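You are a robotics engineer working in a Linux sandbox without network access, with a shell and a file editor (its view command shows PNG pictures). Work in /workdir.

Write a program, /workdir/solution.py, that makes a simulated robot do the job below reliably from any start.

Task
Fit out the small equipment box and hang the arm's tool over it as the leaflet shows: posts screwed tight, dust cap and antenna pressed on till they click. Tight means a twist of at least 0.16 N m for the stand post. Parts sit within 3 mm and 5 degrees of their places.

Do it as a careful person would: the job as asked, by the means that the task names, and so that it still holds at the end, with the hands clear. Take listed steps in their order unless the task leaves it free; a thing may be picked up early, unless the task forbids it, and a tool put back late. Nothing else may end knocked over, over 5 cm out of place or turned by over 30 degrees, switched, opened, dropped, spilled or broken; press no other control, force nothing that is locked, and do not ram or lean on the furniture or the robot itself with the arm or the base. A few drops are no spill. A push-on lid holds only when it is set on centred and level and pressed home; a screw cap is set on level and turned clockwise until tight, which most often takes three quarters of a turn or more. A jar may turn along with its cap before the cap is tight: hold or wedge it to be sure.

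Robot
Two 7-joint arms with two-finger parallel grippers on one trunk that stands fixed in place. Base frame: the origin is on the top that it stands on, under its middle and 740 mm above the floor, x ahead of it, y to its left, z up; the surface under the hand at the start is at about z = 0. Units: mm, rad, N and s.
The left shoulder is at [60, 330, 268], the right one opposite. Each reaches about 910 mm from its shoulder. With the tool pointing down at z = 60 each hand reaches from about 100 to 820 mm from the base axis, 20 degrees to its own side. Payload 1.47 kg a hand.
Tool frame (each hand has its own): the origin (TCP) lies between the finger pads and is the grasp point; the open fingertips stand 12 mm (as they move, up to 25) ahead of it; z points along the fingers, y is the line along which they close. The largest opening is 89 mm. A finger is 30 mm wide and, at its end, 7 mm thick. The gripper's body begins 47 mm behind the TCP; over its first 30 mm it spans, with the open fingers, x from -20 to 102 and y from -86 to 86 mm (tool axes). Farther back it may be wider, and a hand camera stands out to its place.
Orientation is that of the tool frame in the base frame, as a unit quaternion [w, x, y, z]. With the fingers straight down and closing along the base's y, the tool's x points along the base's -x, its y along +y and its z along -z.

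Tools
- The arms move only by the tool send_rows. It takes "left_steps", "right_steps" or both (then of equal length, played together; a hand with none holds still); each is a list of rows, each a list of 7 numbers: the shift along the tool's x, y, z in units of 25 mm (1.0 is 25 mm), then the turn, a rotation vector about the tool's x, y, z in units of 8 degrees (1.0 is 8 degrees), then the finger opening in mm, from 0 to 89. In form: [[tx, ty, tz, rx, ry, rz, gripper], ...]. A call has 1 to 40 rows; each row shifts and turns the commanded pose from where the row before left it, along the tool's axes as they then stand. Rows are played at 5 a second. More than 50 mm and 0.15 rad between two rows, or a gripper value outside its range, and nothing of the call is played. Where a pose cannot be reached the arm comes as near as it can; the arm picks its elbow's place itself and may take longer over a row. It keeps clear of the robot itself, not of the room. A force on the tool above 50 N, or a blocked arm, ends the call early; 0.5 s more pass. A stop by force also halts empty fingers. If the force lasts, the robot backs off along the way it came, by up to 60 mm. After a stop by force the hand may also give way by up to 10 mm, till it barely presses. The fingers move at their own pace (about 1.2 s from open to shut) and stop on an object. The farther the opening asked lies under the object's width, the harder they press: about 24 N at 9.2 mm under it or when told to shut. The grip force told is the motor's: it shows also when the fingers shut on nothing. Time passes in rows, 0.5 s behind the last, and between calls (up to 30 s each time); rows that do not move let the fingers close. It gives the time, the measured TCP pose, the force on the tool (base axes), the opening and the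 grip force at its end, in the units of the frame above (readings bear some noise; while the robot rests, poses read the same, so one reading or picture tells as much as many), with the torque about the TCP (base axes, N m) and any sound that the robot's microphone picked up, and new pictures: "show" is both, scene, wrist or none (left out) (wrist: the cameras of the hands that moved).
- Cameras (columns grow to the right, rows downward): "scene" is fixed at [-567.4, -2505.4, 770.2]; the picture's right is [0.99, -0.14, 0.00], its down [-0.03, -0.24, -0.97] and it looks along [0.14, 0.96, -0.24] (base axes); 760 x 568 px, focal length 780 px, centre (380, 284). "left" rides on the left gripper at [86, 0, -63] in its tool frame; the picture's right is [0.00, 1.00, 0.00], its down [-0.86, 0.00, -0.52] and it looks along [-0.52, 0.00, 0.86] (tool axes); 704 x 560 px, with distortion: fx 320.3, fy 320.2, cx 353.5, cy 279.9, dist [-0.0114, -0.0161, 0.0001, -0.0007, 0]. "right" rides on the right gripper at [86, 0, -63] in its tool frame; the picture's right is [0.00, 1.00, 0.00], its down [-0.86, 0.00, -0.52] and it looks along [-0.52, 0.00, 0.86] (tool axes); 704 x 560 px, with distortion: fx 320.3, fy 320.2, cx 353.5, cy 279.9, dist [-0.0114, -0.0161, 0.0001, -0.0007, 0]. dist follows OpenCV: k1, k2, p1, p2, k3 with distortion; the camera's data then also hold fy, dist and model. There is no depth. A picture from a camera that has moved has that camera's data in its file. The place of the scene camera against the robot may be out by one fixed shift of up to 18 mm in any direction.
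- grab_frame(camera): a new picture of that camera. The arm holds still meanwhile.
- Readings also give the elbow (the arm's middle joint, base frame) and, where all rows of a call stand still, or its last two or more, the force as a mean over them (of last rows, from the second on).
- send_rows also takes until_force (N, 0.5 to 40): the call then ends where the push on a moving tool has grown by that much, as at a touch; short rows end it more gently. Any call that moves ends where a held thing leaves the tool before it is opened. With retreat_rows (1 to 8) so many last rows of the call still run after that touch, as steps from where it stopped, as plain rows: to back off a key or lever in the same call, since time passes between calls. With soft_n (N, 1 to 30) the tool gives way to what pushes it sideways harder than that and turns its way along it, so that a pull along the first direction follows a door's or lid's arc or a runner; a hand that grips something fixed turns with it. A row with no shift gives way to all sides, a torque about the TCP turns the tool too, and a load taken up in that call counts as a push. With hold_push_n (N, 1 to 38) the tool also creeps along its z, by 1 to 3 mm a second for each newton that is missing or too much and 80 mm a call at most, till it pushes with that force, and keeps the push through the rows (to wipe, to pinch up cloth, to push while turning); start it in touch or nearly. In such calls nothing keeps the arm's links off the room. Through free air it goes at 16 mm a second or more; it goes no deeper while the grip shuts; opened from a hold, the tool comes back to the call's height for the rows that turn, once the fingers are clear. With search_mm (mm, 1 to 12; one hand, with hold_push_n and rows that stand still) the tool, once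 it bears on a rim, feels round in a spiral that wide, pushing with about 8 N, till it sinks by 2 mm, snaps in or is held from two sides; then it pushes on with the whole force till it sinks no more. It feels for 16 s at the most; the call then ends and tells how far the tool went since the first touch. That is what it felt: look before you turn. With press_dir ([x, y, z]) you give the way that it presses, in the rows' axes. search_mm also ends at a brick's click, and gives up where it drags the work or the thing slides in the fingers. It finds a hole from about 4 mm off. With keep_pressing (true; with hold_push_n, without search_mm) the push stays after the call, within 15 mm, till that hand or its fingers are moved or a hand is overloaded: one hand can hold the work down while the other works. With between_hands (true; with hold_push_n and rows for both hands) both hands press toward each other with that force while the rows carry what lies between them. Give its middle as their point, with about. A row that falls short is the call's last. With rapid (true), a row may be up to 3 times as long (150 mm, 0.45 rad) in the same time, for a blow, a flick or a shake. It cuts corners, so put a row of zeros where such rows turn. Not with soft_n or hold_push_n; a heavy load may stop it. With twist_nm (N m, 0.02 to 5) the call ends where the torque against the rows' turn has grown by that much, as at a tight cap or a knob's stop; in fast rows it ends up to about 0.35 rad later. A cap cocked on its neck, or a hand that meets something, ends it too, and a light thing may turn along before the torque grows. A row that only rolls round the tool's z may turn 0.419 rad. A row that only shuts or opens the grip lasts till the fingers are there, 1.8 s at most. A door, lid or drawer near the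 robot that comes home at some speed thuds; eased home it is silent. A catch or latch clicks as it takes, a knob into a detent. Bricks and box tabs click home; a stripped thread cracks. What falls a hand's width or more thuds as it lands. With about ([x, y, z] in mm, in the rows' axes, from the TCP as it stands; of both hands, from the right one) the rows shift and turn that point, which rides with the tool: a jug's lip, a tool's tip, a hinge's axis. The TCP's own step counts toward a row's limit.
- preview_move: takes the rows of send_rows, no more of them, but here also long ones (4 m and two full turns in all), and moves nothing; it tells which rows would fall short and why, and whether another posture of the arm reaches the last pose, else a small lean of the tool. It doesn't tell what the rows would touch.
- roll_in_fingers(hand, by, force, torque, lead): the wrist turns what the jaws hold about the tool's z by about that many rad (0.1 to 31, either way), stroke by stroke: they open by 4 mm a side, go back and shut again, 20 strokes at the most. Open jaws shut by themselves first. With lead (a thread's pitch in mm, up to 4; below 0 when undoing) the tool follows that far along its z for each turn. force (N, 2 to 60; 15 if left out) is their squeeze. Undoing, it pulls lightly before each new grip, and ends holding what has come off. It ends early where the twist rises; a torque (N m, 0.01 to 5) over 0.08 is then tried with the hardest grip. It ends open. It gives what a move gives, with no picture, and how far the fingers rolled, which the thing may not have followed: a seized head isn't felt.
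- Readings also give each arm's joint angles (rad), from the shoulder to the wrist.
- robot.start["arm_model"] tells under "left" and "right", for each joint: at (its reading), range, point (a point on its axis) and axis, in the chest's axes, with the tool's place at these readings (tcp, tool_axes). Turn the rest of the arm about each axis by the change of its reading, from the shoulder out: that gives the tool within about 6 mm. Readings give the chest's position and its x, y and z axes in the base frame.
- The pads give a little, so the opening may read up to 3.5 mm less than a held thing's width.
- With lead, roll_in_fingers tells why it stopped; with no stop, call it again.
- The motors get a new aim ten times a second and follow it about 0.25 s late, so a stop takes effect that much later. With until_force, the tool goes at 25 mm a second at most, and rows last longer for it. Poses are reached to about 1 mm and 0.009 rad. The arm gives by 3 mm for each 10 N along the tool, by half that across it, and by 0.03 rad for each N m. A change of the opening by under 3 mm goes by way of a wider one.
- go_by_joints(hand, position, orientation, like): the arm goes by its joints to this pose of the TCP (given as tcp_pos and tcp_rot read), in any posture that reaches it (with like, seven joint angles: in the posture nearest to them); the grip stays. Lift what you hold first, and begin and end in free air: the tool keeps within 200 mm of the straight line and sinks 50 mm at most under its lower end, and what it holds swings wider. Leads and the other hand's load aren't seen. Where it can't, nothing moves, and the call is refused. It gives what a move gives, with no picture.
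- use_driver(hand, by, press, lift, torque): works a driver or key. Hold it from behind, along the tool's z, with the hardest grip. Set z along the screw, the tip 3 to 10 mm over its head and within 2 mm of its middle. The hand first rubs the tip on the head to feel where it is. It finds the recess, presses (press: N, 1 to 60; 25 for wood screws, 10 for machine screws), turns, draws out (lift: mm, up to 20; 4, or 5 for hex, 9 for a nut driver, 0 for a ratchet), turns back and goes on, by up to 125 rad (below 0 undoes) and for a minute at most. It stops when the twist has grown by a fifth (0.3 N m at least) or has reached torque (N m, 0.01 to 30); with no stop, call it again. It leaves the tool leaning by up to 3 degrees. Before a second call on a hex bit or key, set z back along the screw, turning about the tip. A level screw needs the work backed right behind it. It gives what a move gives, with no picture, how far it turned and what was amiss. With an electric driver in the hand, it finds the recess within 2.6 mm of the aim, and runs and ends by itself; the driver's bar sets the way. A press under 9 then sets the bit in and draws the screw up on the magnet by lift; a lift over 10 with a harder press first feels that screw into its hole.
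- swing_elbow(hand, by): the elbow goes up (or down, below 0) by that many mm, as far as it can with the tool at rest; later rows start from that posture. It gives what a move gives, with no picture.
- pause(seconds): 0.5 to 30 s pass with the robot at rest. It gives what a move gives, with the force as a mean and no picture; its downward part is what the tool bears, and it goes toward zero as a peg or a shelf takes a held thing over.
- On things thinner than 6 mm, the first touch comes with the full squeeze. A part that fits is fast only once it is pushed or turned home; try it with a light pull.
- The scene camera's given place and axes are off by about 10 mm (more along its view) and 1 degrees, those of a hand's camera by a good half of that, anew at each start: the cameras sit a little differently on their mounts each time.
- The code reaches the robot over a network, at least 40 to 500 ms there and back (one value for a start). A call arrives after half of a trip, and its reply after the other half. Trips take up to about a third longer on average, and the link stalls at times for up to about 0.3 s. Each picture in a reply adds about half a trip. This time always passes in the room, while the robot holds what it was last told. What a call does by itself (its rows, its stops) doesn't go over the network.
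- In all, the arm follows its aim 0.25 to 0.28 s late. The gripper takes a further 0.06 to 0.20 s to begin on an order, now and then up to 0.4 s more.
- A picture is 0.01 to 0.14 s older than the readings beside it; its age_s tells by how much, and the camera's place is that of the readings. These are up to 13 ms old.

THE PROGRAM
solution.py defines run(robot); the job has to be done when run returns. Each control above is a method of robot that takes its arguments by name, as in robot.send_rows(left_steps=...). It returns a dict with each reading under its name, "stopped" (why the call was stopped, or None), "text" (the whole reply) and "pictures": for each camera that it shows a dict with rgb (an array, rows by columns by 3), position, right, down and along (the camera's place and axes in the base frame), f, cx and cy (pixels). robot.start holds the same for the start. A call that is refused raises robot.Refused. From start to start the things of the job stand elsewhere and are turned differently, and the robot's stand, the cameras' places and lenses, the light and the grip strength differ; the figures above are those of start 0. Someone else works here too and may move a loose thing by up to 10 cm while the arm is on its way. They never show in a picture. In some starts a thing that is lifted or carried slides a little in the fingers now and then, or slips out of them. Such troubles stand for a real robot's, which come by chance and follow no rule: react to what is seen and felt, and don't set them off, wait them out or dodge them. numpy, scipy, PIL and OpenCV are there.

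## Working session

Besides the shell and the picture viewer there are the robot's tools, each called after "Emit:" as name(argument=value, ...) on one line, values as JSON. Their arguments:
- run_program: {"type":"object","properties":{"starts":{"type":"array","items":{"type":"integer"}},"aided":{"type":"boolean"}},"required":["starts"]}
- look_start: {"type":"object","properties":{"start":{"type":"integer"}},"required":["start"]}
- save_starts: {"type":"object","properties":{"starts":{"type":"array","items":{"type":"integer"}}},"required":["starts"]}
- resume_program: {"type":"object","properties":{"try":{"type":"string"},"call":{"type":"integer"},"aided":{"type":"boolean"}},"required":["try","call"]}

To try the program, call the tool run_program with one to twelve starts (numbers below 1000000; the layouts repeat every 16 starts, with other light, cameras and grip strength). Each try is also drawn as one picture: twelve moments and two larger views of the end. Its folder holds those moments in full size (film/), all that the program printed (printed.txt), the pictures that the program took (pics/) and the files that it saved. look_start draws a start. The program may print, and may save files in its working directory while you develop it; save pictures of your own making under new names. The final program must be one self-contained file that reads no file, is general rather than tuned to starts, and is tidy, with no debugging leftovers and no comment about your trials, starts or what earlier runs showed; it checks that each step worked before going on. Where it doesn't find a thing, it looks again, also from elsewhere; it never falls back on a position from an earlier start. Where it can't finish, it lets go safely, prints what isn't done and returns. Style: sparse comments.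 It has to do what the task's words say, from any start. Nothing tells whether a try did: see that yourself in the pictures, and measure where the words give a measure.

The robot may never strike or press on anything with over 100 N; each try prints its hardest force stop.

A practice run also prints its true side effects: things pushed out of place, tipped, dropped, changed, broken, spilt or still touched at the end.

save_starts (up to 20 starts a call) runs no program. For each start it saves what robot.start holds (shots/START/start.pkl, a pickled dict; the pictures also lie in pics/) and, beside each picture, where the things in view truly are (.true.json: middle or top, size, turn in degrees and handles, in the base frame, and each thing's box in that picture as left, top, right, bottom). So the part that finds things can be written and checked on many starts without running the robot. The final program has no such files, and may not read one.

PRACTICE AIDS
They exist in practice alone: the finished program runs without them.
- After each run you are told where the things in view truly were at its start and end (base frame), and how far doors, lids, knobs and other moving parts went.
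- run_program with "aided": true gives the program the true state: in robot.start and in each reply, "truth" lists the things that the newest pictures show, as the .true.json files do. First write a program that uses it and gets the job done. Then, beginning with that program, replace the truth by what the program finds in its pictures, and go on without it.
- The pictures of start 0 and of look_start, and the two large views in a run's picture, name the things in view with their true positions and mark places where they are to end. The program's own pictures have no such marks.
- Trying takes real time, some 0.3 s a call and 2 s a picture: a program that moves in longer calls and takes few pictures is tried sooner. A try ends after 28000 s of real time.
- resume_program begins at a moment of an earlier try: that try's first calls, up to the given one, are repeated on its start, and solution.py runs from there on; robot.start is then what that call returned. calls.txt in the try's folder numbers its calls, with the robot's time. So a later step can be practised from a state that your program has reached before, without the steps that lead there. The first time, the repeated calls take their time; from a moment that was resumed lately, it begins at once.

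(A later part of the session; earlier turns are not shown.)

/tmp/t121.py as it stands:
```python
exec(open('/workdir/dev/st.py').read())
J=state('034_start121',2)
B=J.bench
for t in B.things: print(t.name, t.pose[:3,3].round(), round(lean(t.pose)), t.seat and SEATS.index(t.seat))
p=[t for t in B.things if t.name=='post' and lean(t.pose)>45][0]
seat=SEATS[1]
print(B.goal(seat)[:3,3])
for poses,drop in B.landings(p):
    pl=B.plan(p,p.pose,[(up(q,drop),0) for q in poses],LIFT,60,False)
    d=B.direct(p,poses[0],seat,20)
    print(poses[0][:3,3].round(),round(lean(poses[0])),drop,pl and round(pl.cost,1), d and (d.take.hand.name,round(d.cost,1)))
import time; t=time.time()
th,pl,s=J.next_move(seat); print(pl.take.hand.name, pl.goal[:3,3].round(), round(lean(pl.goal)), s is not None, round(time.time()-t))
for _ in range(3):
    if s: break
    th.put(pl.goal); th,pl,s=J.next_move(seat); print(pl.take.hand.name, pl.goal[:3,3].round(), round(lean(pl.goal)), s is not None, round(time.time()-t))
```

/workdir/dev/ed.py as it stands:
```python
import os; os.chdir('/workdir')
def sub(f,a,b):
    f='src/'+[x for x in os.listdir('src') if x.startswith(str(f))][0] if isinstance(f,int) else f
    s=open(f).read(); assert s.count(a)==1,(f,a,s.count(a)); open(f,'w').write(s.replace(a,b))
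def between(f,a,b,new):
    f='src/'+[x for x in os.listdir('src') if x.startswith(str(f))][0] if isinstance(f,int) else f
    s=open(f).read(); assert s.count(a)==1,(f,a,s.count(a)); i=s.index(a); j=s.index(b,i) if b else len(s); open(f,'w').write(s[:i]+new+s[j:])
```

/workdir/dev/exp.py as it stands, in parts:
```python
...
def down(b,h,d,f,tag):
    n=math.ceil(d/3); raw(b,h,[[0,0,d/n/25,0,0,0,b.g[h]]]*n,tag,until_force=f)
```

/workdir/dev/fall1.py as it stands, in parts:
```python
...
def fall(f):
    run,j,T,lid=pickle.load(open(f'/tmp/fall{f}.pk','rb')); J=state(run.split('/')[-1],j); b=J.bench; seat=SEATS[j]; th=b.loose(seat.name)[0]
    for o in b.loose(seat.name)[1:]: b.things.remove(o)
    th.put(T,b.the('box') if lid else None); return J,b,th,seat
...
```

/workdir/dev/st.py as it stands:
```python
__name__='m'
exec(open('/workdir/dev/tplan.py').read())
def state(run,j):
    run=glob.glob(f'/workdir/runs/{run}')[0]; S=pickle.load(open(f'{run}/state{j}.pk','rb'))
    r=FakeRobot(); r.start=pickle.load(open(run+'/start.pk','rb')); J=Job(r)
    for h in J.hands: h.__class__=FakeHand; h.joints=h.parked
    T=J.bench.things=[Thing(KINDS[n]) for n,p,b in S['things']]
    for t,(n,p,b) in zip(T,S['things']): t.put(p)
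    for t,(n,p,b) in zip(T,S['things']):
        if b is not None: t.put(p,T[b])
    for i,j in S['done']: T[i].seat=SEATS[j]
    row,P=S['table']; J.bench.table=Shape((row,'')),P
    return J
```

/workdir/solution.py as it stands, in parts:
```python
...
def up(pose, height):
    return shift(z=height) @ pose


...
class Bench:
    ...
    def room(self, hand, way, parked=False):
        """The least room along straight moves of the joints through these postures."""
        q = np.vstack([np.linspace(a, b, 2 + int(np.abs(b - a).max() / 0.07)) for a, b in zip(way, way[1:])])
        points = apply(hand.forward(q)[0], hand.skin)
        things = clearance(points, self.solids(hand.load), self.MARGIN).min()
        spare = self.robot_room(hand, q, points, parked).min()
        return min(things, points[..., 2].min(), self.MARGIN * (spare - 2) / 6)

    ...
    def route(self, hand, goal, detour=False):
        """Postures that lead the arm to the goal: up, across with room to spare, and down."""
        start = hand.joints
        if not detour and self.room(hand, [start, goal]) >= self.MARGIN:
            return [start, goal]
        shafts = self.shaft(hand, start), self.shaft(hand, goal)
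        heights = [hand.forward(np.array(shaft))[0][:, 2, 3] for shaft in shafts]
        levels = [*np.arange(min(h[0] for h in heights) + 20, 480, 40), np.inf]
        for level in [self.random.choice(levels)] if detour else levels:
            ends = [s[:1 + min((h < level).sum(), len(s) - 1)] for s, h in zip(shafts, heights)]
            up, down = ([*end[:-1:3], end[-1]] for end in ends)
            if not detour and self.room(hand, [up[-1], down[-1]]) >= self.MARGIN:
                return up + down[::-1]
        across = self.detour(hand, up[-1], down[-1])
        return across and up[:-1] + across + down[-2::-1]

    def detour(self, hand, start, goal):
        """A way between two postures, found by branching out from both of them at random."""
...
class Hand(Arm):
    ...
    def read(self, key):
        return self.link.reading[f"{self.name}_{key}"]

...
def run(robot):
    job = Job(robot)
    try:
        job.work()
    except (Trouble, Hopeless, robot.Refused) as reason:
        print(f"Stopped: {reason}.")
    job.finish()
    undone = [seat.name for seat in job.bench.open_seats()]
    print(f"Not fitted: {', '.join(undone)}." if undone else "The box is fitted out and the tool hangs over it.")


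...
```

```bash
cd /workdir && cat src/60_hand.py src/70_scout.py
```

```text
# ---------------------------------------------------------------- working a hand

HOP = 0.4  # rad; with a load, longer moves by the joints are refused where the wrist is nearly straight


class Trouble(Exception):
    """Something did not go as planned; the step may be tried again."""


class Blocked(Trouble):
    """An arm could not get where it was sent."""


class Changed(Trouble):
    """Things no longer stand as the plan had them."""


class Hopeless(Exception):
    """The job cannot go on."""


class Link:
    """The robot's controls, its last reply, and whether the last thing heard was a part snapping home."""

    def __init__(self, robot):
        self.robot, self.reading, self.snapped = robot, robot.start, False

    def call(self, control, **arguments):
        reply = getattr(self.robot, control)(**arguments)
        for sound in re.findall("snap|click|pop", " ".join(re.findall("heard:.*", reply.get("text", "")))):
            self.snapped = sound != "pop"
        if "left_tcp_pos" in reply:
            self.reading = reply
        return reply


class Hand(Arm):
    """An arm with its gripper and camera, what it was last told, and what it holds."""

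    def __init__(self, link, name):
        super().__init__(link.reading, name)
        self.link, self.camera, self.failed = link, Camera(), []
        self.side = np.sign(self.points[0, 1])
        self.aim, self.opening = self.pose, 89
        self.load = self.grasp = None
        self.parked = self.posture(shift(390, 520 * self.side, 400) @ turn(Z, 120 * self.side) @ DOWN)

    def read(self, key):
        return self.link.reading[f"{self.name}_{key}"]

    @property
    def pose(self):
        w, x, y, z = self.read("tcp_rot")
        return frame(self.read("tcp_pos"), Rotation.from_quat([x, y, z, w]).as_matrix())

    @property
    def joints(self):
        return np.array(self.read("joint angles"))

    @property
    def width(self):
        return min(max(round(self.read("grip_width")), 0), 89)

    @property
    def load_pose(self):
        return self.pose @ inverse(self.grasp.pose)

    @property
    def skin(self):
        """Points on the hand and on what it holds."""
        points = hand_skin(self.width, 15)
        if self.load:
            points = np.vstack([points, apply(inverse(self.grasp.pose), self.load.kind.shape.skin(15))])
        return points

    def posture(self, pose):
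        (postures,), (strains,) = self.postures(pose[None])
        return postures[strains.argmin()] if strains.min() < np.inf else None

    def doubt(self, pose):
        """A cost for poses near those that this hand has failed at, and for working without its camera."""
        gaps = (gap(pose, other) for other in self.failed)
        return 4 * self.camera.blind + sum(2 + 10 * (angle < 20) for distance, angle in gaps if distance < 30)

    def look(self):
        view = View(self.link.call("grab_frame", camera=self.name)["pictures"][self.name], self.camera, POLE)
        self.camera.places.append(apply(inverse(self.pose), view.told[:3, 3]))
        view.robot_parts = POLE + [(gripper(self.width), view.hand_pose)]
        return view

    def send(self, rows, **options):
        return self.link.call("send_rows", **{f"{self.name}_steps": rows}, show="none", **options)

    def grip(self, opening):
        self.opening = min(opening, 89)
        self.send([[0, 0, 0, 0, 0, 0, self.opening]])

    def check_load(self):
        """Follows the load, and tells if it has left the fingers."""
        if not self.load:
            return
        self.load.put(self.load_pose)
        if abs(self.width - self.grasp.width) > 3:
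            self.grip(0)
            if self.width < 4:
                thing, self.load = self.load, None
                thing.lost = True
                raise Trouble(f"the {thing.name} slipped out of the fingers")
            self.grasp = Grasp(self.grasp.pose, self.width, self.grasp.cost, self.grasp.exact)

    def line(self, *poses, step=25, **options):
        """Goes straight through these poses; tells whether it got to the last."""
        rows, last = [], self.aim
        for pose in poses:
            distance, angle = gap(last, pose)
            n = max(1, math.ceil(distance / step), math.ceil(angle / 6))
            twist = rotvec(last[:3, :3].T @ pose[:3, :3]) / n
            for k in range(n):
                axes = last[:3, :3] @ Rotation.from_rotvec(twist * k).as_matrix()
                move = axes.T @ (pose[:3, 3] - last[:3, 3]) / n
                rows.append([*(move / 25).tolist(), *(np.degrees(twist) / 8).tolist(), self.opening])
            last = pose
        replies = (self.send(rows[k:k + 40], **options) for k in range(0, len(rows), 40))
        arrived = not any(reply["stopped"] or "out of reach" in reply["text"] for reply in replies)
        self.aim = last if arrived else self.pose
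        self.check_load()
        return arrived

    def feel(self, *poses, step=10, force=5):
        """Goes from pose to pose until it touches something, making up for the error seen at each."""
        lag = np.zeros(3)
        for pose in poses:
            if not self.line(shift(*lag) @ pose, step=step, until_force=force):
                return False
            lag = np.clip(lag + 0.7 * (pose - self.pose)[:3, 3], -2.5, 2.5)
        return True

    def press(self, force, **options):
        """Pushes straight down with so many newtons, and then eases any sideways strain."""
        self.send([[0, 0, 0, 0, 0, 0, self.opening]] * 4, hold_push_n=force,
                  press_dir=(-self.pose[2, :3]).tolist(), **options)
        self.aim = self.pose
        self.check_load()
        for _ in range(3):
            strain = np.multiply(self.read("wrist_force"), (1, 1, 0))
            if np.linalg.norm(strain) > 4:
                self.line(shift(*0.2 * strain) @ self.aim)
                self.aim = self.pose

    def roll(self, by, **options):
        reply = self.link.call("roll_in_fingers", hand=self.name, by=by, force=30,
                               lead=math.copysign(PITCH, by), **options)
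        self.aim, self.opening = self.pose, self.width
        return reply["text"]

    def twist(self, torque):
        """Turns what the fingers grip slowly clockwise; tells whether it resists with this torque."""
        self.grip(0)
        reply = self.send([[0, 0, 0, 0, 0, 0.2, 0]] * 30, twist_nm=torque)
        self.aim = self.pose
        return "torque grew" in (reply["stopped"] or "") or self.read("moment")[2] > 0.85 * torque

    def by_joints(self, pose, q):
        x, y, z, w = Rotation.from_matrix(pose[:3, :3]).as_quat().tolist()
        try:
            self.link.call("go_by_joints", hand=self.name, position=pose[:3, 3].tolist(),
                           orientation=[w, x, y, z], like=q.tolist())
        except self.link.robot.Refused:
            return False
        self.aim = pose if gap(self.pose, pose)[0] < 10 else self.pose
        return True

    def swing(self, start, q):
        """Follows a straight move of the joints, in parts where the arm would stray; tells whether it got there."""
        stride = math.inf if not self.load else 3 * HOP if min(start[5], q[5]) > 0.5 else HOP
        path = self.forward(np.linspace(start, q, 9))[0]
        places, size = path[:, :3, 3], np.abs(q - start).max()
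        stray = np.linalg.norm(places - np.linspace(places[0], places[-1], 9), axis=1).max()
        whole = size < stride and stray < 140 and places[:, 2].min() > places[[0, -1], 2].min() - 30
        if not (whole and self.by_joints(path[-1], q)):
            if size > HOP:
                via = max((start + s * (q - start) for s in (0.5, 0.4, 0.6)), key=lambda v: min(abs(v[5]), 0.4))
                return self.swing(start, via) and self.swing(via, q)
            self.line(*path[2::2])
        stopped = self.link.reading["stopped"]
        self.check_load()
        if stopped:
            raise Blocked(f"the {self.name} arm was stopped on its way")
        return gap(self.pose, path[-1])[0] < 10 and np.abs(self.joints - q).max() < 1.2


# ---------------------------------------------------------------- looking

# the left camera's places for a survey of the bench, with the hand's heading and lean
SURVEY = (((520, 400, 470), 90, 20), ((540, 330, 480), 170, 5), ((420, 110, 480), 180, 20),
          ((330, 130, 450), 140, -5), ((230, 110, 470), 230, 20), ((260, 480, 470), 200, 15),
          ((330, 300, 470), 290, 0))
STOCK = ("box", "leaflet", "peg block", "cradle", "post", "post", "antenna", "bridge", "tool",
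         "round nest", "oblong nest", "cap", "pin", "pin")
# how well pictures bear out a pose that is wrong, that may be right, that is right, and that cannot be bettered
BELIED, LIKELY, SURE, CLEAR = 0.18, 0.33, 0.45, 0.7


def around(thing, margin):
    reach = thing.kind.shape.radius + margin
    return thing.middle[:2] - reach, thing.middle[:2] + reach


class Scout:
    """Finds out with the hands' cameras what stands where."""

    def __init__(self, bench):
        self.bench, self.hands = bench, bench.hands

    @property
    def sighted(self):
        return [hand for hand in self.hands if not hand.camera.blind]

    def others(self, thing):
        return self.bench.solids(*self.bench.riders(thing)) + self.bench.fixed

    def look_from(self, stops):
        views = []
        for hand, q in stops:
            try:
                if q is not None:
                    self.bench.travel(hand, q)
                    views.append(hand.look())
            except Blocked:
                continue
        return views

    def survey(self, aside=np.eye(4)):
        return self.look_from(
            (hand, hand.posture(shift(x, y * side, z) @ turn(Z, yaw * side) @ aside @ turn(Y, tilt)
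                                @ DOWN @ frame(-MOUNT[:3, 3])))
            for hand in self.sighted for side in (hand.side, -hand.side)[:3 - len(self.sighted)]
            for (x, y, z), yaw, tilt in SURVEY)

    def outlooks(self, hand, spot, distance, tilts, step=45):
        """Postures that point a hand's camera at a spot, each with its strain and the camera's place."""
        poses = np.array([frame(spot) @ turn(Z, yaw) @ turn(Y, tilt) @ DOWN @ shift(50, 0, -distance)
                          for tilt in tilts for yaw in range(0, 360, step)])
        return [(strains.min(), postures[strains.argmin()], apply(pose, MOUNT[:3, 3]))
                for pose, postures, strains in zip(poses, *hand.postures(poses)) if strains.min() < 4]

    def viewpoints(self, spot, count, blockers, distance=290):
        """Hands and postures that see a spot from well spread sides."""
        options = [(strain + 3 * hidden(spot + 5 * Z[None], eye, blockers, 0)[0] + 3 * bool(hand.load), hand, q, eye)
                   for hand in self.sighted for strain, q, eye in self.outlooks(hand, spot, distance, (10, -10, 30))
                   if self.bench.room(hand, [q, q], True) >= Bench.MARGIN]
        chosen = []

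        def cost(option):
            strain, hand, _, eye = option
            return strain + sum(max(4 - np.linalg.norm(eye - e) / 40, 0) + 0.5 * (h is not hand)
                                for _, h, _, e in chosen)

        while options and len(chosen) < count:
            chosen.append(options.pop(int(np.argmin([cost(option) for option in options]))))
        return sorted(((hand, q) for _, hand, q, _ in chosen), key=lambda stop: (stop[0].name, stop[1][6]))

    def from_aside(self, hand, thing):
        """A picture of a thing in or under a hand, taken by the other one; None where that cannot be had."""
        bench, helper = self.bench, self.bench.other(hand)
        parts = POLE + hand.body(tuple(hand.joints))[:2] + [(gripper(hand.width), hand.pose), (FITTINGS, hand.pose)]
        skin, blockers = apply(thing.pose, thing.kind.shape.skin(8)), parts + bench.solids(thing)
        own_ray = unit(apply(hand.pose, MOUNT[:3, 3]) - thing.middle) * (not hand.camera.blind)
        options = [(strain + distance / 100 + 12 * hidden(skin, eye, blockers, 0).mean()
                    + 14 * (unit(eye - thing.middle) @ own_ray) ** 4, q)
                   for distance in (170, 260, 370) * (not helper.camera.blind)
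                   for strain, q, eye in self.outlooks(helper, thing.middle, distance, (-55, -35, 55, 80, 100), 20)]
        need = min(bench.room(helper, [helper.joints] * 2), Bench.MARGIN) - 3
        roomy = (q for _, q in sorted(options, key=first) if bench.room(helper, [helper.joints, q]) >= need)
        for q in itertools.islice(roomy, 3):
            try:
                if helper.swing(helper.joints, q):
                    view = helper.look()
                    view.robot_parts += parts
                    return view
            finally:
                helper.swing(helper.joints, helper.parked)
        return None

    def look_at(self, hand, thing):
        return hand.camera.blind and self.from_aside(hand, thing) or hand.look()

    def take_stock(self):
        for hand in self.hands:
            hand.line(up(hand.aim, max(410 - hand.aim[2, 3], 0)), step=40)
        blank, worst = max(((hand.look().blank_share(), hand) for hand in self.hands), key=first)
        worst.camera.blind = bool(blank > 0.4)
        views = self.survey()
        calibrate(views)
        for hand in self.sighted:
            balance(hand.camera, [view for view in views if view.camera is hand.camera])
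        self.bench.things = [Thing(KINDS[name]) for name in STOCK]
        self.bench.table = Votes(views).find_table()
        self.review(views, BENCH)
        self.comb()

    def candidates(self, thing, votes):
        """Credits and poses of a thing, and what it would stand on, the likeliest places first."""
        kind, others, views = thing.kind, self.others(thing), votes.views
        box, block = self.bench.the("box"), self.bench.the("peg block")

        def near(poses, size, tilting, play=7):
            poses = (settle(kind, T, views, others, size, tilting)[1] for T in poses if T is not None)
            return max(((credit(kind, T, views, others, play), T) for T in poses), key=first, default=(0.0, None))

        def resting(rests, base, tilting=False):
            height, ground = {None: 0, block: 26, box: LID}[base], base and (base.kind.shape, base.pose)
            return find(kind, [up(T, height) for T in rests], ground or self.bench.table, votes, others, tilting)

        def lying_on(base):
            best = resting([kind.rest], base)
            for fall in kind.falls if thing.local is not None or best[0] < SURE else ():
                flat = resting([fall], base)
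                score, pose = near([flat[1]], 2, True, 3)
                score, pose = max(flat, (score - 0.05, pose), key=first)
                best = max(best, (score + (0.08 if lean(fall) > 179 else -0.03), pose), key=first)
            return best

        if not thing.lost:
            yield *near([thing.pose], 4, bool(thing.base) and thing.rides(box)), thing.base
        if kind.name in ("post", "antenna") and not block.lost:
            poses = [block.pose @ shift(*peg, 26) for peg in PEGS]
            yield *near([T for T in poses if clearance(apply(T, [30 * Z]), others, 10)[0] > 5], 1.5, False), block
        for seat in self.bench.open_seats():
            base = self.bench.the(seat.base)
            if seat.name == kind.name and thing.local is not None and base.rides(box) and not box.lost:
                yield *near([up(self.bench.goal(seat), height) for height in (3, 11)], 5, True), base
        bases = [None] + [base for base in (box, block) if kind.name in HOLDS and not base.lost]
        for base in bases:
            yield *lying_on(base), base
        for base in bases if kind.name in HOLDS and thing.local is not None and votes.patch is not BENCH else ():
            score, pose = resting(kind.leanings(), base, True)
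            yield score - 0.06, pose, base

    def locate(self, thing, votes):
        """Puts a thing where it most likely is; if that is only a hunch, it still counts as lost."""
        best, enough = (0.0, None, None), SURE if thing.local is None else SURE + 0.15
        for score, pose, base in self.candidates(thing, votes):
            score -= 1 if pose is None else (SURE - LIKELY) * thing.misses(pose)
            if score > best[0] + 0.02:
                best = score, pose, base
            if best[0] > enough:
                break
        if best[0]:
            thing.put(*best[1:])
        thing.credit, thing.lost = best[0], best[0] < LIKELY

    def belied(self, thing, views):
        """Whether pictures show a loose thing's place well, but not the thing."""
        if thing.lost or thing.seat or any(hand.load is thing for hand in self.hands):
            return False
        score, shown = match(thing.kind.shape, thing.pose, views, self.bench.solids(thing) + self.bench.fixed)
        return score < BELIED and shown > 0.35

    def review(self, views, patch, wanted=None):
        """Locates what is lost or has been moved: first the large things, then the parts that these may hide."""
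        screens = []
        for parts in (False, True):
            votes = Votes(views, patch, screens, self.bench.table)
            things = [thing for thing in self.bench.things if (thing.name in HOLDS) == parts]
            for thing in things:
                if thing is wanted or thing.lost or self.belied(thing, views):
                    self.locate(thing, votes)
            screens = [(thing.kind.shape, thing.pose) for thing in things if not thing.lost] + self.bench.fixed

    def comb(self):
        """Looks over the whole bench again, from other places each time, until all is found."""
        things = self.bench.things
        for aside in (shift(20, 0, -20) @ turn(Z, 25), shift(-20, 0, -40) @ turn(Z, -25)):
            if any(thing.lost for thing in things):
                self.review(self.survey(aside), BENCH)
            for thing in things:
                if thing.lost and thing.local is not None:
                    self.search_round(thing)
        for thing in [thing for thing in things if thing.lost]:
            if thing.name not in ("leaflet", "cradle"):
                raise Hopeless(f"the {thing.name} is nowhere to be seen")
            things.remove(thing)

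    def search_round(self, thing):
        """Finds a thing anew around where it last was."""
        spot = thing.middle * (1, 1, thing.rides(self.bench.the("box")))
        views = self.look_from(self.viewpoints(spot, 5, self.others(thing)))
        self.review(views, around(thing, 200), thing)

    def refit(self, thing, view, size=5):
        """Corrects a loose thing's pose from a close picture; tells how well that bears it out."""
        score, pose = settle(thing.kind, thing.pose, [view], self.others(thing), size)
        if score < CLEAR and not thing.base:
            votes = Votes([view], around(thing, 110))
            farther = find(thing.kind, [thing.pose], self.bench.table, votes, self.others(thing))
            if farther[0] > max(score + 0.1, SURE):
                score, pose = farther
        if score > LIKELY:
            thing.put(pose, thing.base)
        return score

    def confirm(self, thing, view):
        """Checks the pose of a thing and what is fitted to it; only a look from above may correct it by a little."""
        kind, pose, others = thing.kind, thing.pose, self.others(thing)
        group = Group([(part.kind.shape, inverse(pose) @ part.pose)
                       for part in self.bench.riders(thing) if not part.lost])
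        kept = polish(group, pose, [view], others, freedom(kind, pose, 0.15))
        moved = seek(group, pose, [view], others, freedom(kind, pose, 5))
        moved = polish(group, moved, [view], others, freedom(kind, pose, 3))
        (score, shown), (gain, _) = (match(group, T, [view], others) for T in (kept, moved))
        if gain > max(score + 0.12, LIKELY):
            thing.put(moved, thing.base)
        elif score > LIKELY and lean(view.pose) > 138:
            thing.put(kept, thing.base)
        return max(score, gain) > BELIED or shown < 0.05

    def fit_load(self, hand, views):
        """How the hand holds its load, with a score, and whether that has clearly slid or swung about the pads."""
        tool = views[0].hand_pose if views[0].camera is hand.camera else hand.pose
        grasp, shape, blockers = hand.grasp, hand.load.kind.shape, self.bench.solids(hand.load)
        pose, across = tool @ inverse(grasp.pose), tool[:3, 1]
        pads, down = apply(tool, (0, 0, fingertip(grasp.width) - 7)), across * across[2] - Z

        def moves(T, swing):
            middle = apply(T, shape.middle)
            away = unit(middle - apply(tool, MOUNT[:3, 3]))
            slides = np.c_[[0.3 * across, 1.5 * np.cross(across, away), away], np.zeros((3, 3))]
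            swings = [2 * np.r_[np.cross(across, middle - pads) * math.radians(1), across]]
            spins = [np.r_[0, 0, 0, T[:3, 2]]] * (hand.load.name == "tool")
            return np.vstack([slides, *swings, *spins]) if swing else slides

        def fitted(slide, angle, swing, reach):
            T = nudged(pose, np.r_[slide * down, angle * across], pads)
            T = seek(shape, T, views, blockers, reach * moves(T, swing))
            T = polish(shape, T, views, blockers, moves(T, swing))
            return match(shape, T, views, blockers)[0] - 0.002 * gap(T, pose)[1], T, True

        kept = polish(shape, pose, views, blockers, moves(pose, False) * [[1], [0.3], [0.1]])
        best = match(shape, kept, views, blockers)[0], kept, False
        wide = [(slide, 0, False, 8) for slide in range(0, 50, 10)]
        wide += [(0, angle, True, 6) for angle in range(-60, 61, 10)]
        wide += [(slide, angle, True, 6) for slide in (10, 20, 30) for angle in (-25, -10, 10, 25)]
        for tries, gain in (([(0, 0, False, 4)], 0.12), ([(0, 0, True, 4)], 0.11), (wide, 0.15)):
            found = max((fitted(*way) for way in tries), key=first)
            if found[0] > max(best[0] + gain / len(views), LIKELY):
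                best = found
        return best[0], inverse(best[1]) @ tool, best[2]

    def refit_load(self, hand, view):
        """Corrects how a thing sits in the fingers; where that is in doubt, the other camera has a look too."""
        score, pose, changed = self.fit_load(hand, [view])
        aside = (changed or score < LIKELY) and view.camera is hand.camera and self.from_aside(hand, hand.load)
        if aside:
            hand.check_load()
            score, pose, _ = self.fit_load(hand, [hand.look(), aside])
        if score > LIKELY:
            hand.grasp = Grasp(pose, hand.grasp.width, hand.grasp.cost, hand.grasp.exact)
            hand.load.put(hand.load_pose)
        return score

    def seated(self, thing, pose, views):
        """Whether pictures show a thing at its seat, neither beside nor above it. Notes where it is."""
        kind, others, fits = thing.kind, self.bench.solids(thing) + self.bench.fixed, []
        play = 2.5 if kind.name == "tool" else 1
        for height in (0, 5, 10, 15):
            T = seek(kind.shape, up(pose, height), views, others, freedom(kind, pose, play))
            T = polish(kind.shape, T, views, others, freedom(kind, pose, play / 5))
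            astray = max(gap(T, up(pose, height))[0] - 1.5 * play, 0)
            fits.append((match(kind.shape, T, views, others)[0] - 0.1 * astray - 0.03 * bool(height), height, T))
        score, height, T = max(fits, key=first)
        thing.put(T, thing.base)
        return score > LIKELY and not height
```

```bash
cd /workdir && cat src/40_vision.py src/45_find.py
```

```text
# ---------------------------------------------------------------- pictures

def sample(image, uv):
    """The image at these points, given in rows."""
    return cv2.remap(image, uv.astype(np.float32), None, cv2.INTER_LINEAR)


class Camera:
    """A hand's camera: where on the hand it is told to be, how its true place differs, how the table looks to it."""

    def __init__(self):
        self.places, self.fix, self.wood, self.blind = [], np.eye(4), np.zeros(3, np.float32), False

    @property
    def mount(self):
        return frame(np.median(self.places, 0), MOUNT[:3, :3])


class View:
    """A picture, with the robot's own parts that stood in its way."""

    def __init__(self, picture, camera, robot_parts):
        self.camera, self.robot_parts = camera, robot_parts
        axes = np.column_stack([picture[k] for k in ("right", "down", "along")])
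        self.told = frame(picture["position"], Rotation.from_matrix(axes).as_matrix())
        self.focal = np.array([picture["f"], picture.get("fy", picture["f"])])
        self.centre = np.array([picture["cx"], picture["cy"]]) - 0.5
        self.dist = np.array(picture.get("dist", np.zeros(5)), float)
        self.rgb = np.ascontiguousarray(picture["rgb"], np.uint8)
        self.size = np.array(self.rgb.shape[1::-1])

    @property
    def pose(self):
        return self.told @ self.camera.fix

    @property
    def hand_pose(self):
        return self.told @ inverse(self.camera.mount)

    @property
    def eye(self):
        return self.pose[:3, 3]

    def project(self, points):
        """Pixels of base-frame points, and which of them are in the picture."""
        pose = self.pose
        c = (points - pose[:3, 3]) @ pose[:3, :3]
        depth = np.maximum(c[..., 2], 1e-3)
        x, y = c[..., 0] / depth, c[..., 1] / depth
        r = np.minimum(x * x + y * y, 3.0)
        k1, k2, p1, p2, k3 = self.dist
        scale = 1 + r * (k1 + r * (k2 + r * k3))
        uv = np.stack([x * scale + 2 * p1 * x * y + p2 * (r + 2 * x * x),
                       y * scale + 2 * p2 * x * y + p1 * (r + 2 * y * y)], -1) * self.focal + self.centre
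        return uv, (r < 3) & (depth > 45) & (uv > 3).all(-1) & (uv < self.size - 4).all(-1)

    def rays(self, uv):
        """Unit rays through pixels, in the camera's own axes."""
        flat = cv2.undistortPoints(((uv - self.centre) / self.focal)[:, None], np.eye(3), self.dist)
        return unit(np.c_[flat[:, 0], np.ones(len(uv))])

    def blank_share(self):
        """How much of the picture is washed out or black."""
        return ((self.rgb.min(2) > 245) | (self.rgb.max(2) < 12)).mean()

    @cached_property
    def lab(self):
        lab = cv2.cvtColor(self.rgb.astype(np.float32) / 255, cv2.COLOR_RGB2LAB)
        return cv2.GaussianBlur(lab * np.float32([2.55, 2.5, 2.5]), (0, 0), 0.7)

    @cached_property
    def grain(self):
        """Edge direction as a doubled angle, scaled from 0 (no edge) to 1; sharp and blurred."""
        gx, gy = (cv2.Sobel(self.lab, -1, i, 1 - i, scale=1 / 8) for i in (1, 0))
        doubled = np.dstack([(gx * gx - gy * gy).sum(2), 2 * (gx * gy).sum(2)])
        strength = (gx * gx + gy * gy).sum(2)
        sharp = doubled / (strength + cv2.dilate(strength, np.ones((3, 3))) + 40)[..., None] * 2
        return sharp, cv2.GaussianBlur(sharp, (0, 0), 2)

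    def tints(self):
        """Red and blue against green, and brightness, as logarithms."""
        r, g, b = np.log(cv2.GaussianBlur(self.rgb, (0, 0), 0.8).astype(np.float32) + 8).transpose(2, 0, 1)
        return np.dstack([r - g, b - g, g])

    @cached_property
    def paints(self):
        """Each pixel's paint; UNSEEN where the robot itself is in the way."""
        red, blue, light = (self.tints() - self.camera.wood).transpose(2, 0, 1)
        paints = np.select(
            [red < -0.5, red > 0.5, (blue < -0.5) & (red < 0.2), (red > 0.08) & (red + blue > 0.21),
             red > 0.14, light < -1.05, light < -0.3, blue < 0.1],
            [BLUE, RED, YELLOW, SALMON, ORANGE, DARK, GREY, WOOD], LIGHT).astype(np.uint8)
        w, h = self.size // 8
        uv = np.stack(np.meshgrid(np.arange(w), np.arange(h)), -1).reshape(-1, 2) * 8 + 3.5
        own = hidden(apply(self.pose, self.rays(uv) * 250), self.eye, self.robot_parts, 3)
        own = cv2.resize(own.reshape(h, w).astype(np.uint8), paints.shape[::-1], interpolation=cv2.INTER_NEAREST)
        paints[own > 0] = UNSEEN
        return paints


def hidden(points, eye, blockers, grow):
    """Which points lie behind one of the placed shapes."""
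    out = np.zeros(len(points), bool)
    if not len(points):
        return out
    rays = points - eye
    for shape, T in blockers:
        middle = apply(T, shape.middle) - eye
        along = np.clip(rays @ middle / (rays * rays).sum(1), 0, 1)
        near = np.linalg.norm(middle - rays * along[:, None], axis=1) < shape.radius + grow
        if near.any():
            back = inverse(T)
            out[near] |= shape.hides(apply(back, points[near]), apply(back, eye), grow)
    return out


def screened(points, eye, blockers):
    """Which points lie behind or at the very edge of placed shapes, not counting those that they rest on."""
    return hidden(points + 4 * unit(eye - points), eye, blockers, 1.0)


class Group:
    """Placed shapes that are matched to pictures as one."""

    def __init__(self, parts):
        self.parts, self.middle = parts, parts[0][0].middle

    def edges(self, eye):
        found = []
        for i, (shape, T) in enumerate(self.parts):
            points, tangents = shape.edges(apply(inverse(T), eye))
            points = apply(T, points)
            seen = ~screened(points, eye, self.parts[:i] + self.parts[i + 1:])
            found.append(np.c_[points, tangents @ T[:3, :3].T][seen])
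        return np.hsplit(np.vstack(found), 2)


def balance(camera, views):
    """Learns the table's colour as this camera shows it."""
    table = np.mgrid[0:600:15, -500:500:15, 0:1].reshape(3, -1).T.astype(float)
    tints = []
    for view in views:
        uv, shown = view.project(table)
        tints.append(sample(view.tints(), uv[shown][None])[0])
    tints = np.vstack(tints)
    warmth = tints[:, 0] - tints[:, 1]
    camera.wood = np.median(tints[warmth > np.percentile(warmth, 80) - 0.15], 0)


def calibrate(views):
    """Finds how each camera really sits, from features that the pictures share."""
    cameras = list({id(v.camera): v.camera for v in views}.values())
    sift, matcher = cv2.SIFT_create(2500, contrastThreshold=0.008), cv2.BFMatcher()
    features = []
    for view in views:
        keys, notes = sift.detectAndCompute(cv2.cvtColor(view.rgb, cv2.COLOR_RGB2GRAY), None)
        rays = view.rays(np.array([k.pt for k in keys]) - 0.25)
        free = ~hidden(apply(view.told, rays * 300), view.eye, view.robot_parts, 14)
        notes = np.sqrt(notes / notes.sum(1, keepdims=True))
        features.append((rays[free], notes[free]))
    pairs, rays = [], []
    for i, j in itertools.combinations(range(len(views)), 2):
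        if np.linalg.norm(views[i].eye - views[j].eye) < 450:
            for best, second in matcher.knnMatch(features[i][1], features[j][1], k=2):
                if best.distance < 0.8 * second.distance:
                    pairs.append((i, j))
                    rays.append((features[i][0][best.queryIdx], features[j][0][best.trainIdx]))
    pairs, rays = np.array(pairs), np.array(rays)
    told = np.array([v.told for v in views])
    owner = [cameras.index(v.camera) for v in views]

    def fixes(x):
        return np.array([nudged(np.eye(4), twist, np.zeros(3)) for twist in x.reshape(-1, 6)])

    def meet(x, use):
        poses = (told @ fixes(x)[owner])[pairs[use]]
        a, b = np.einsum("nkij,nkj->kni", poses[..., :3, :3], rays[use])
        between, normal = poses[:, 1, :3, 3] - poses[:, 0, :3, 3], np.cross(a, b)
        sine = np.maximum(np.linalg.norm(normal, axis=1), 1e-6)
        s, t = ((np.cross(between, d) * normal).sum(1) / sine ** 2 for d in (b, a))
        pixel = np.hypot(s, t) / views[0].focal[0] + 1e-6
        height = (poses[:, 0, 2, 3] + a[:, 2] * s + poses[:, 1, 2, 3] + b[:, 2] * t) / 2
        sane = (np.minimum(s, t) > 100) & (np.maximum(s, t) < 800) & (sine > 0.12)
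        return (between * normal).sum(1) / sine / pixel, height * sine / pixel, sane

    def residuals(x, use, table):
        miss, height, _ = meet(x, use)
        return np.r_[miss, height[table[use]], x / np.tile([60, 60, 60, 6, 6, 6], len(cameras))]

    x = np.zeros(6 * len(cameras))
    for limit in (16, 6, 2.5, 1.2, 1.0):
        miss, height, sane = meet(x, slice(None))
        use, table = sane & (np.abs(miss) < limit), np.abs(height) < (limit if limit < 3 else 0)
        x = least_squares(residuals, x, args=(use, table), loss="cauchy", f_scale=limit / 4).x
    for camera, fix in zip(cameras, fixes(x)):
        camera.fix = fix


class Sight:
    """The edge points of a placed shape that one view shows, and how a small move shifts them."""

    def __init__(self, shape, T, view, blockers, moves, most):
        eye = view.eye
        points, tangents = shape.edges(apply(inverse(T), eye))
        points, tangents = apply(T, points), tangents @ T[:3, :3].T
        uv, shown = view.project(points)
        shown[shown] = ~(hidden(points[shown], eye, view.robot_parts, 2.5) | screened(points[shown], eye, blockers))
        lengths = np.linalg.norm(np.cross(tangents, unit(points - eye)), axis=1)
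        total = lengths @ shown
        keep = np.searchsorted(np.cumsum(lengths * shown), np.linspace(0.4, total - 0.4, min(most, int(total))))
        self.view, self.share = view, total / max(lengths.sum(), 1)
        points, self.uv = points[keep], uv[keep]
        along = unit(view.project(points + 0.1 * tangents[keep])[0] - self.uv)
        self.normal = along[:, ::-1] * (1, -1)
        arms = points - apply(T, shape.middle)
        flow = moves[:, None, :3] + np.cross(np.radians(moves[:, None, 3:]), arms)
        self.flow = (view.project(points + 0.01 * flow)[0] - self.uv) / 0.01

    def support(self, steps, blurred, weights=1):
        """Mean edge support after each of these steps along the moves."""
        nx, ny = self.normal.T
        grain = sample(self.view.grain[blurred], self.uv + np.tensordot(steps, self.flow, 1))
        return (grain[..., 0] @ (weights * (nx * nx - ny * ny)) + grain[..., 1] @ (weights * 2 * nx * ny)) / len(nx)

    def offsets(self, reach):
        """For each point the distance to the likeliest edge across it, in pixels, and its weight."""
        s = np.arange(-reach - 0.5, reach + 0.6, 0.25)
        uv = (self.uv[:, None] + self.normal[:, None] * s[:, None]).astype(np.float32)
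        profile = cv2.remap(self.view.lab, uv, None, cv2.INTER_CUBIC)
        slope, s = np.linalg.norm(profile[:, 4:] - profile[:, :-4], axis=2), s[2:-2]
        before, here, after = slope[:, :-2], slope[:, 1:-1], slope[:, 2:]
        peaks = here * ((here >= before) & (here > after))
        i, j = np.arange(len(uv)), (peaks * np.exp(-(s[1:-1] / reach) ** 2)).argmax(1)
        bend = np.minimum(before - 2 * here + after, -1e-6)[i, j]
        offset = s[1:-1][j] + np.clip(0.125 * (before - after)[i, j] / bend, -0.25, 0.25)
        return offset, peaks[i, j] ** 2 / (peaks[i, j] ** 2 + 80)


def sights(shape, T, views, blockers, moves, most):
    found = (Sight(shape, T, view, blockers, moves, most) for view in views)
    return [s for s in found if len(s.uv) >= 6]


def match(shape, T, views, blockers, facing=None):
    """How well the edges, or those facing one way, bear a pose out (0 to 1), and how many views' worth there are."""
    total = shown = 0
    for sight in sights(shape, T, views, blockers, np.eye(6)[:3], 400):
        weights = 1 if facing is None else (unit(np.tensordot(facing, sight.flow, 1)) * sight.normal).sum(1) ** 2
        total += sight.support(np.zeros((1, 3)), False, weights)[0] * sight.share
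        shown += np.mean(weights) * sight.share
    return total / max(shown, 1e-6), shown


def seek(shape, T, views, blockers, moves, rounds=(1, 0.4)):
    """The best pose within about one of each of the moves (rows of shifts and turns)."""
    random = np.random.default_rng(0)
    for scale in rounds:
        seen = sights(shape, T, views, blockers, moves, 90)
        if not seen:
            break
        best = np.zeros(len(moves))
        for spread, blurred in ((scale, True), (scale / 3, True), (scale / 6, False)):
            steps = best + spread * random.uniform(-1, 1, (50 * len(moves), len(moves)))
            steps[0] = best
            best = steps[sum(s.support(steps, blurred) * s.share for s in seen).argmax()]
        T = nudged(T, best @ moves, apply(T, shape.middle))
    return T


def polish(shape, T, views, blockers, moves, reaches=(3, 2, 1.5)):
    """The pose fitted to the edges, with the moves' sizes as a weak prior."""
    moved = np.zeros(len(moves))
    for reach in reaches:
        seen = sights(shape, T, views, blockers, moves, 400)
        if not seen:
            break
        slopes = np.vstack([(s.flow * s.normal).sum(2).T for s in seen])
        offset, trust = np.hstack([s.offsets(reach) for s in seen])
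        step = np.zeros(len(moves))
        for width in np.geomspace(reach, reach / 4, 4):
            w = trust / (1 + ((offset - slopes @ step) / width) ** 2) ** 2 / 4
            step = np.linalg.solve(slopes.T @ (slopes * w[:, None]) + np.eye(len(moves)),
                                   slopes.T @ (w * offset) - moved)
        T, moved = nudged(T, step @ moves, apply(T, shape.middle)), moved + step
    return T


# ---------------------------------------------------------------- finding things

BENCH = ((-120, -720), (780, 720))
CELL = 4


class Votes:
    """What paints a set of views shows at each spot over a patch of the bench, where no screen is in the way."""

    def __init__(self, views, patch=BENCH, screens=(), table=None):
        self.views, self.patch, self.screens, self.table, self.counts = views, patch, screens, table, {}
        self.spots = np.stack(np.meshgrid(*(np.arange(a, b, CELL, dtype=float) for a, b in zip(*patch)),
                                          indexing="ij"), -1)

    def level(self, z):
        return np.dstack([self.spots, np.full(self.spots.shape[:2], z)])

    def count(self, z):
        """How often each paint shows at each spot of a level, and whether any does where the table should."""
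        points = self.level(z)
        counts, foreign = np.zeros((BLUE + 1, *points.shape[:2]), np.uint8), np.zeros(points.shape[:2], bool)
        for view in self.views:
            uv, shown = view.project(points)
            u, v = np.rint(uv[shown]).astype(int).T
            seen = np.full(shown.shape, UNSEEN)
            seen[shown] = view.paints[v, u]
            painted, eye = seen > WOOD, view.eye
            beyond = eye + (points[painted] - eye) * eye[2] / max(eye[2] - z, 10)
            if self.table and painted.any():
                foreign[painted] |= (clearance(beyond, [self.table], 1) < -10) & ~hidden(beyond, eye, self.screens, 4)
            seen[painted] *= ~hidden(points[painted], eye, self.screens, 0)
            counts[(seen[shown], *np.nonzero(shown))] += 1
        return counts, foreign

    def likeness(self, paints, z, taken):
        """From below -1 where the table is seen through a spot, to 1 where it has these paints."""
        if z not in self.counts:
            self.counts[z] = self.count(z)
        points, counts, foreign = self.level(z), self.counts[z][0].astype(np.float32), self.counts[z][1]
        like, wood = counts[list(paints)].sum(0), counts[WOOD]
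        other = counts[WOOD + 1:].sum(0) - like
        vague = counts[[paint for paint in paints if paint in METAL]].sum(0) * ~foreign
        likeness = (like - 0.4 * vague - 1.5 * wood) / (like + wood + 0.5 * other + 0.3)
        for shape, T in taken:
            near = np.linalg.norm(points - apply(T, shape.middle), axis=2) < shape.radius
            near[near] = shape.distance(apply(inverse(T), points[near])) < 2
            likeness[near] = np.minimum(likeness[near], 0)
        return likeness

    def find_table(self):
        """The space over the table top, as a placed shape."""
        wood = cv2.morphologyEx(np.uint8(self.likeness((), 0, []) < -1), cv2.MORPH_OPEN, np.ones((9, 9)))
        (x, y), (length, width), yaw = cv2.minAreaRect(np.float32(self.spots[wood > 0]))
        return Shape(block(length / 2, width / 2, -900, 900, edges="")), shift(x, y) @ turn(Z, yaw)

    def guesses(self, kind, rest, ground, taken):
        """Poses at which the thing, resting so over a placed shape, would explain the paints best."""
        shape, middle = kind.bulk, apply(rest, kind.bulk.middle)
        rest = shift(-middle[0], -middle[1]) @ rest
        levels = sorted({4 + 8 * int(z // 8) for z in np.percentile(apply(rest, shape.core)[:, 2], (45, 70, 88))})
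        stride = 2 if shape.radius > 150 else 1
        maps = [self.likeness(kind.paints, z, taken)[::stride, ::stride] for z in levels]
        n = math.ceil((shape.radius + 16) / CELL / stride)
        around = np.mgrid[-n:n + 1, -n:n + 1, 0:1][..., 0].transpose(1, 2, 0) * CELL * stride
        span = 360 if 1 < lean(rest) < 179 else kind.symmetry
        yaws = np.linspace(0, span, round(span * max(shape.radius, 28) / 800) or 1, endpoint=False)
        scores = np.zeros((len(yaws), *maps[0].shape), np.float32)
        for score, yaw in zip(scores, yaws):
            for z, likeness in zip(levels, maps):
                d = shape.distance(apply(inverse(turn(Z, yaw) @ rest), around + Z * z))
                inside, outside = np.clip(0.5 - d / CELL, 0, 1), (d > 4) & (d < 16)
                kernel = inside / max(inside.sum(), 1) - 0.4 * outside / outside.sum()
                score += cv2.filter2D(likeness, -1, kernel.astype(np.float32)) / len(levels)
        scores *= clearance(self.level(10)[::stride, ::stride], [ground], 30) < 20 - shape.radius / 4
        spots, found, best = self.spots[::stride, ::stride], [], scores.max()
        while len(found) < 10 * stride ** 2 and scores.max() > max(0.2, 0.6 * best):
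            k, i, j = np.unravel_index(scores.argmax(), scores.shape)
            found.append((float(scores[k, i, j]), shift(*spots[i, j]) @ turn(Z, yaws[k]) @ rest))
            alike = np.abs((yaws - yaws[k] + span / 2) % max(span, 1) - span / 2) < 25 / stride ** 2
            near = np.linalg.norm(spots - spots[i, j], axis=2) < 8 + min(shape.radius / 4, 25)
            scores[alike[:, None, None] & near] = -1
        return found


def freedom(kind, T, size, tilting=False):
    """The moves a thing has where it rests, each shifting it by about so many mm."""
    angle = math.degrees(size / kind.shape.radius)
    moves = [np.r_[size * X, 0, 0, 0], np.r_[size * Y, 0, 0, 0]]
    if kind.symmetry or 20 < lean(T) < 160:
        moves.append(np.r_[0, 0, 0, angle * Z])
    if tilting:
        across = T[:3, :3].T[:3 if kind.symmetry else 2]
        moves = moves[:2] + [np.r_[size * Z, 0, 0, 0]] + [np.r_[0, 0, 0, angle * axis] for axis in across]
    return np.array(moves)


def nearest(views, point, count):
    """The views that show a point best."""
    shown = [v for v in views if v.project(point)[1] and not hidden(point[None], v.eye, v.robot_parts, 0)[0]]
    return sorted(shown or views, key=lambda v: np.linalg.norm(v.eye - point))[:count]


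def settle(kind, T, views, others, size, tilting=False):
    """The best supported pose within about so many mm of this one, with its score."""
    views = nearest(views, apply(T, kind.shape.middle), 10)
    T = seek(kind.shape, T, views, others, freedom(kind, T, size, tilting))
    T = polish(kind.shape, T, views, others, freedom(kind, T, min(size, 4), tilting))
    score, shown = match(kind.shape, T, views, others)
    return score * shown / (shown + 0.1), T


def credit(kind, T, views, others, play):
    """A pose's score, cut where little of it shows, its ends or paint do not, or it is sunk or afloat beyond play."""
    shape, views = kind.shape, nearest(views, apply(T, kind.shape.middle), 10)
    score, shown = match(shape, T, views, others)
    if kind.name not in HOLDS:
        return score * shown / (shown + 0.2)
    core, skin, paints = apply(T, shape.core), apply(T, shape.skin(5)), [[UNSEEN]]
    for view in views:
        uv, inside = view.project(core)
        u, v = np.rint(uv[inside & ~hidden(core, view.eye, others + view.robot_parts, 0)]).astype(int).T
        paints.append(view.paints[v, u])
    painted = np.isin(np.concatenate(paints), kind.paints).mean()
    ends = match(shape, T, views, others, T[:3, 2])[0]
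    misfit = abs(min(clearance(np.vstack([skin, core]), others, 30).min(), skin[:, 2].min()))
    cuts = np.clip([shown / min(2, 0.4 * len(views)), 0.5 + painted, 0.4 + 2 * ends], 0, 1)
    return score * cuts.prod() - 0.03 * max(misfit - play, 0)


def find(kind, rests, ground, votes, others, tilting=False):
    """The most credible pose of a thing that rests in one of these ways among the others, with its credit."""
    tried = []
    for rest in rests:
        for vote, T in votes.guesses(kind, rest, ground, others):
            views = nearest(votes.views, apply(T, kind.shape.middle), 7)
            T = seek(kind.shape, T, views, others, freedom(kind, T, 6 + kind.shape.radius / 15, tilting), (1,))
            tried.append((credit(kind, T, views, others, 10) * vote ** 0.5, T))
    poses = [settle(kind, T, votes.views, others, 8 if tilting else 4, tilting)[1]
             for _, T in sorted(tried, key=first)[-(24 if tilting else 3):]]
    return max(((credit(kind, T, votes.views, others, 4), T) for T in poses), key=first, default=(0.0, None))
```

```bash
cd /workdir && ./mk.sh final && awk 'length>120{print FILENAME": "FNR}' solution.py; python3 - <<'E'
import ast,re,collections
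s=open('/workdir/solution.py').read(); t=ast.parse(s)
words=collections.Counter(re.findall(r'[A-Za-z_]\w*',s))
for n in ast.walk(t):
    if isinstance(n,(ast.FunctionDef,ast.ClassDef)) and words[n.name]<2: print('unused def',n.name)
    if isinstance(n,ast.Name) and isinstance(n.ctx,ast.Store) and words[n.id]<2: print('unused name',n.id,n.lineno)
    if isinstance(n,ast.Attribute) and isinstance(n.ctx,ast.Store) and words[n.attr]<2: print('unused attr',n.attr)
    if isinstance(n,ast.alias) and words[(n.asname or n.name).split('.')[0]]<2: print('unused import',n.name)
for f in ast.walk(t):
    if isinstance(f,ast.FunctionDef):
        st={n.id for n in ast.walk(f) if isinstance(n,ast.Name) and isinstance(n.ctx,ast.Store)}|{a.arg for a in f.args.args}
        ld={n.id for n in ast.walk(f) if isinstance(n,ast.Name) and isinstance(n.ctx,ast.Load)}
        u=st-ld-{'_','self'}
        if u: print('unused local',f.name,u)
E
cat mk.sh
```

```text
2118 solution.py
unused def run
unused local guesses {'score'}
#!/bin/bash
# mk.sh [final | RESUME_STATE [extra.py]]
cd /workdir
if [ "$1" = final ]; then cat src/*.py > solution.py; else cat src/*.py dev/wrap.py > solution.py
[ -n "$1" ] && [ "$1" != - ] && echo "RESUME = '/workdir/$1'" >> solution.py; [ -n "$2" ] && cat $2 >> solution.py; fi
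python -c "import ast;ast.parse(open('/workdir/solution.py').read())" && wc -l solution.py
```

```bash
cd /workdir && cat > /tmp/e.py <<'E'
exec(open('/workdir/dev/ed.py').read())
sub(60,"HOP = 0.4  # rad; with a load, longer moves by the joints are refused where the wrist is nearly straight","HOP = 0.4  # rad; the longest move by the joints with a load while the wrist is nearly straight")
sub(50,'''            up, down = ([*end[:-1:3], end[-1]] for end in ends)
            if not detour and self.room(hand, [up[-1], down[-1]]) >= self.MARGIN:
                return up + down[::-1]
        across = self.detour(hand, up[-1], down[-1])
        return across and up[:-1] + across + down[-2::-1]
''','''            rise, fall = ([*end[:-1:3], end[-1]] for end in ends)
            if not detour and self.room(hand, [rise[-1], fall[-1]]) >= self.MARGIN:
                return rise + fall[::-1]
        across = self.detour(hand, rise[-1], fall[-1])
        return across and rise[:-1] + across + fall[-2::-1]
''')
sub(45,"        around = np.mgrid[-n:n + 1","        window = np.mgrid[-n:n + 1")
sub(45,"@ rest), around + Z * z))","@ rest), window + Z * z))")
sub(80,"    except (Trouble, Hopeless, robot.Refused) as reason:","    except Exception as reason:")
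E
python3 /tmp/e.py && ./mk.sh >/dev/null && OMP_NUM_THREADS=1 python3 /tmp/t121.py | tail -2 && ./mk.sh final && grep -n "truth\|pickle\|open(" solution.py; tail -12 solution.py; cp solution.py dev/final_a.py
```

```text
left [240. 100.   0.] 0 False 7
right [ 396. -275.   70.] 0 True 9
2118 solution.py
                hand.line(up(hand.aim, 100), until_force=6)


def run(robot):
    job = Job(robot)
    try:
        job.work()
    except Exception as reason:
        print(f"Stopped: {reason}.")
    job.finish()
    undone = [seat.name for seat in job.bench.open_seats()]
    print(f"Not fitted: {', '.join(undone)}." if undone else "The box is fitted out and the tool hangs over it.")
```

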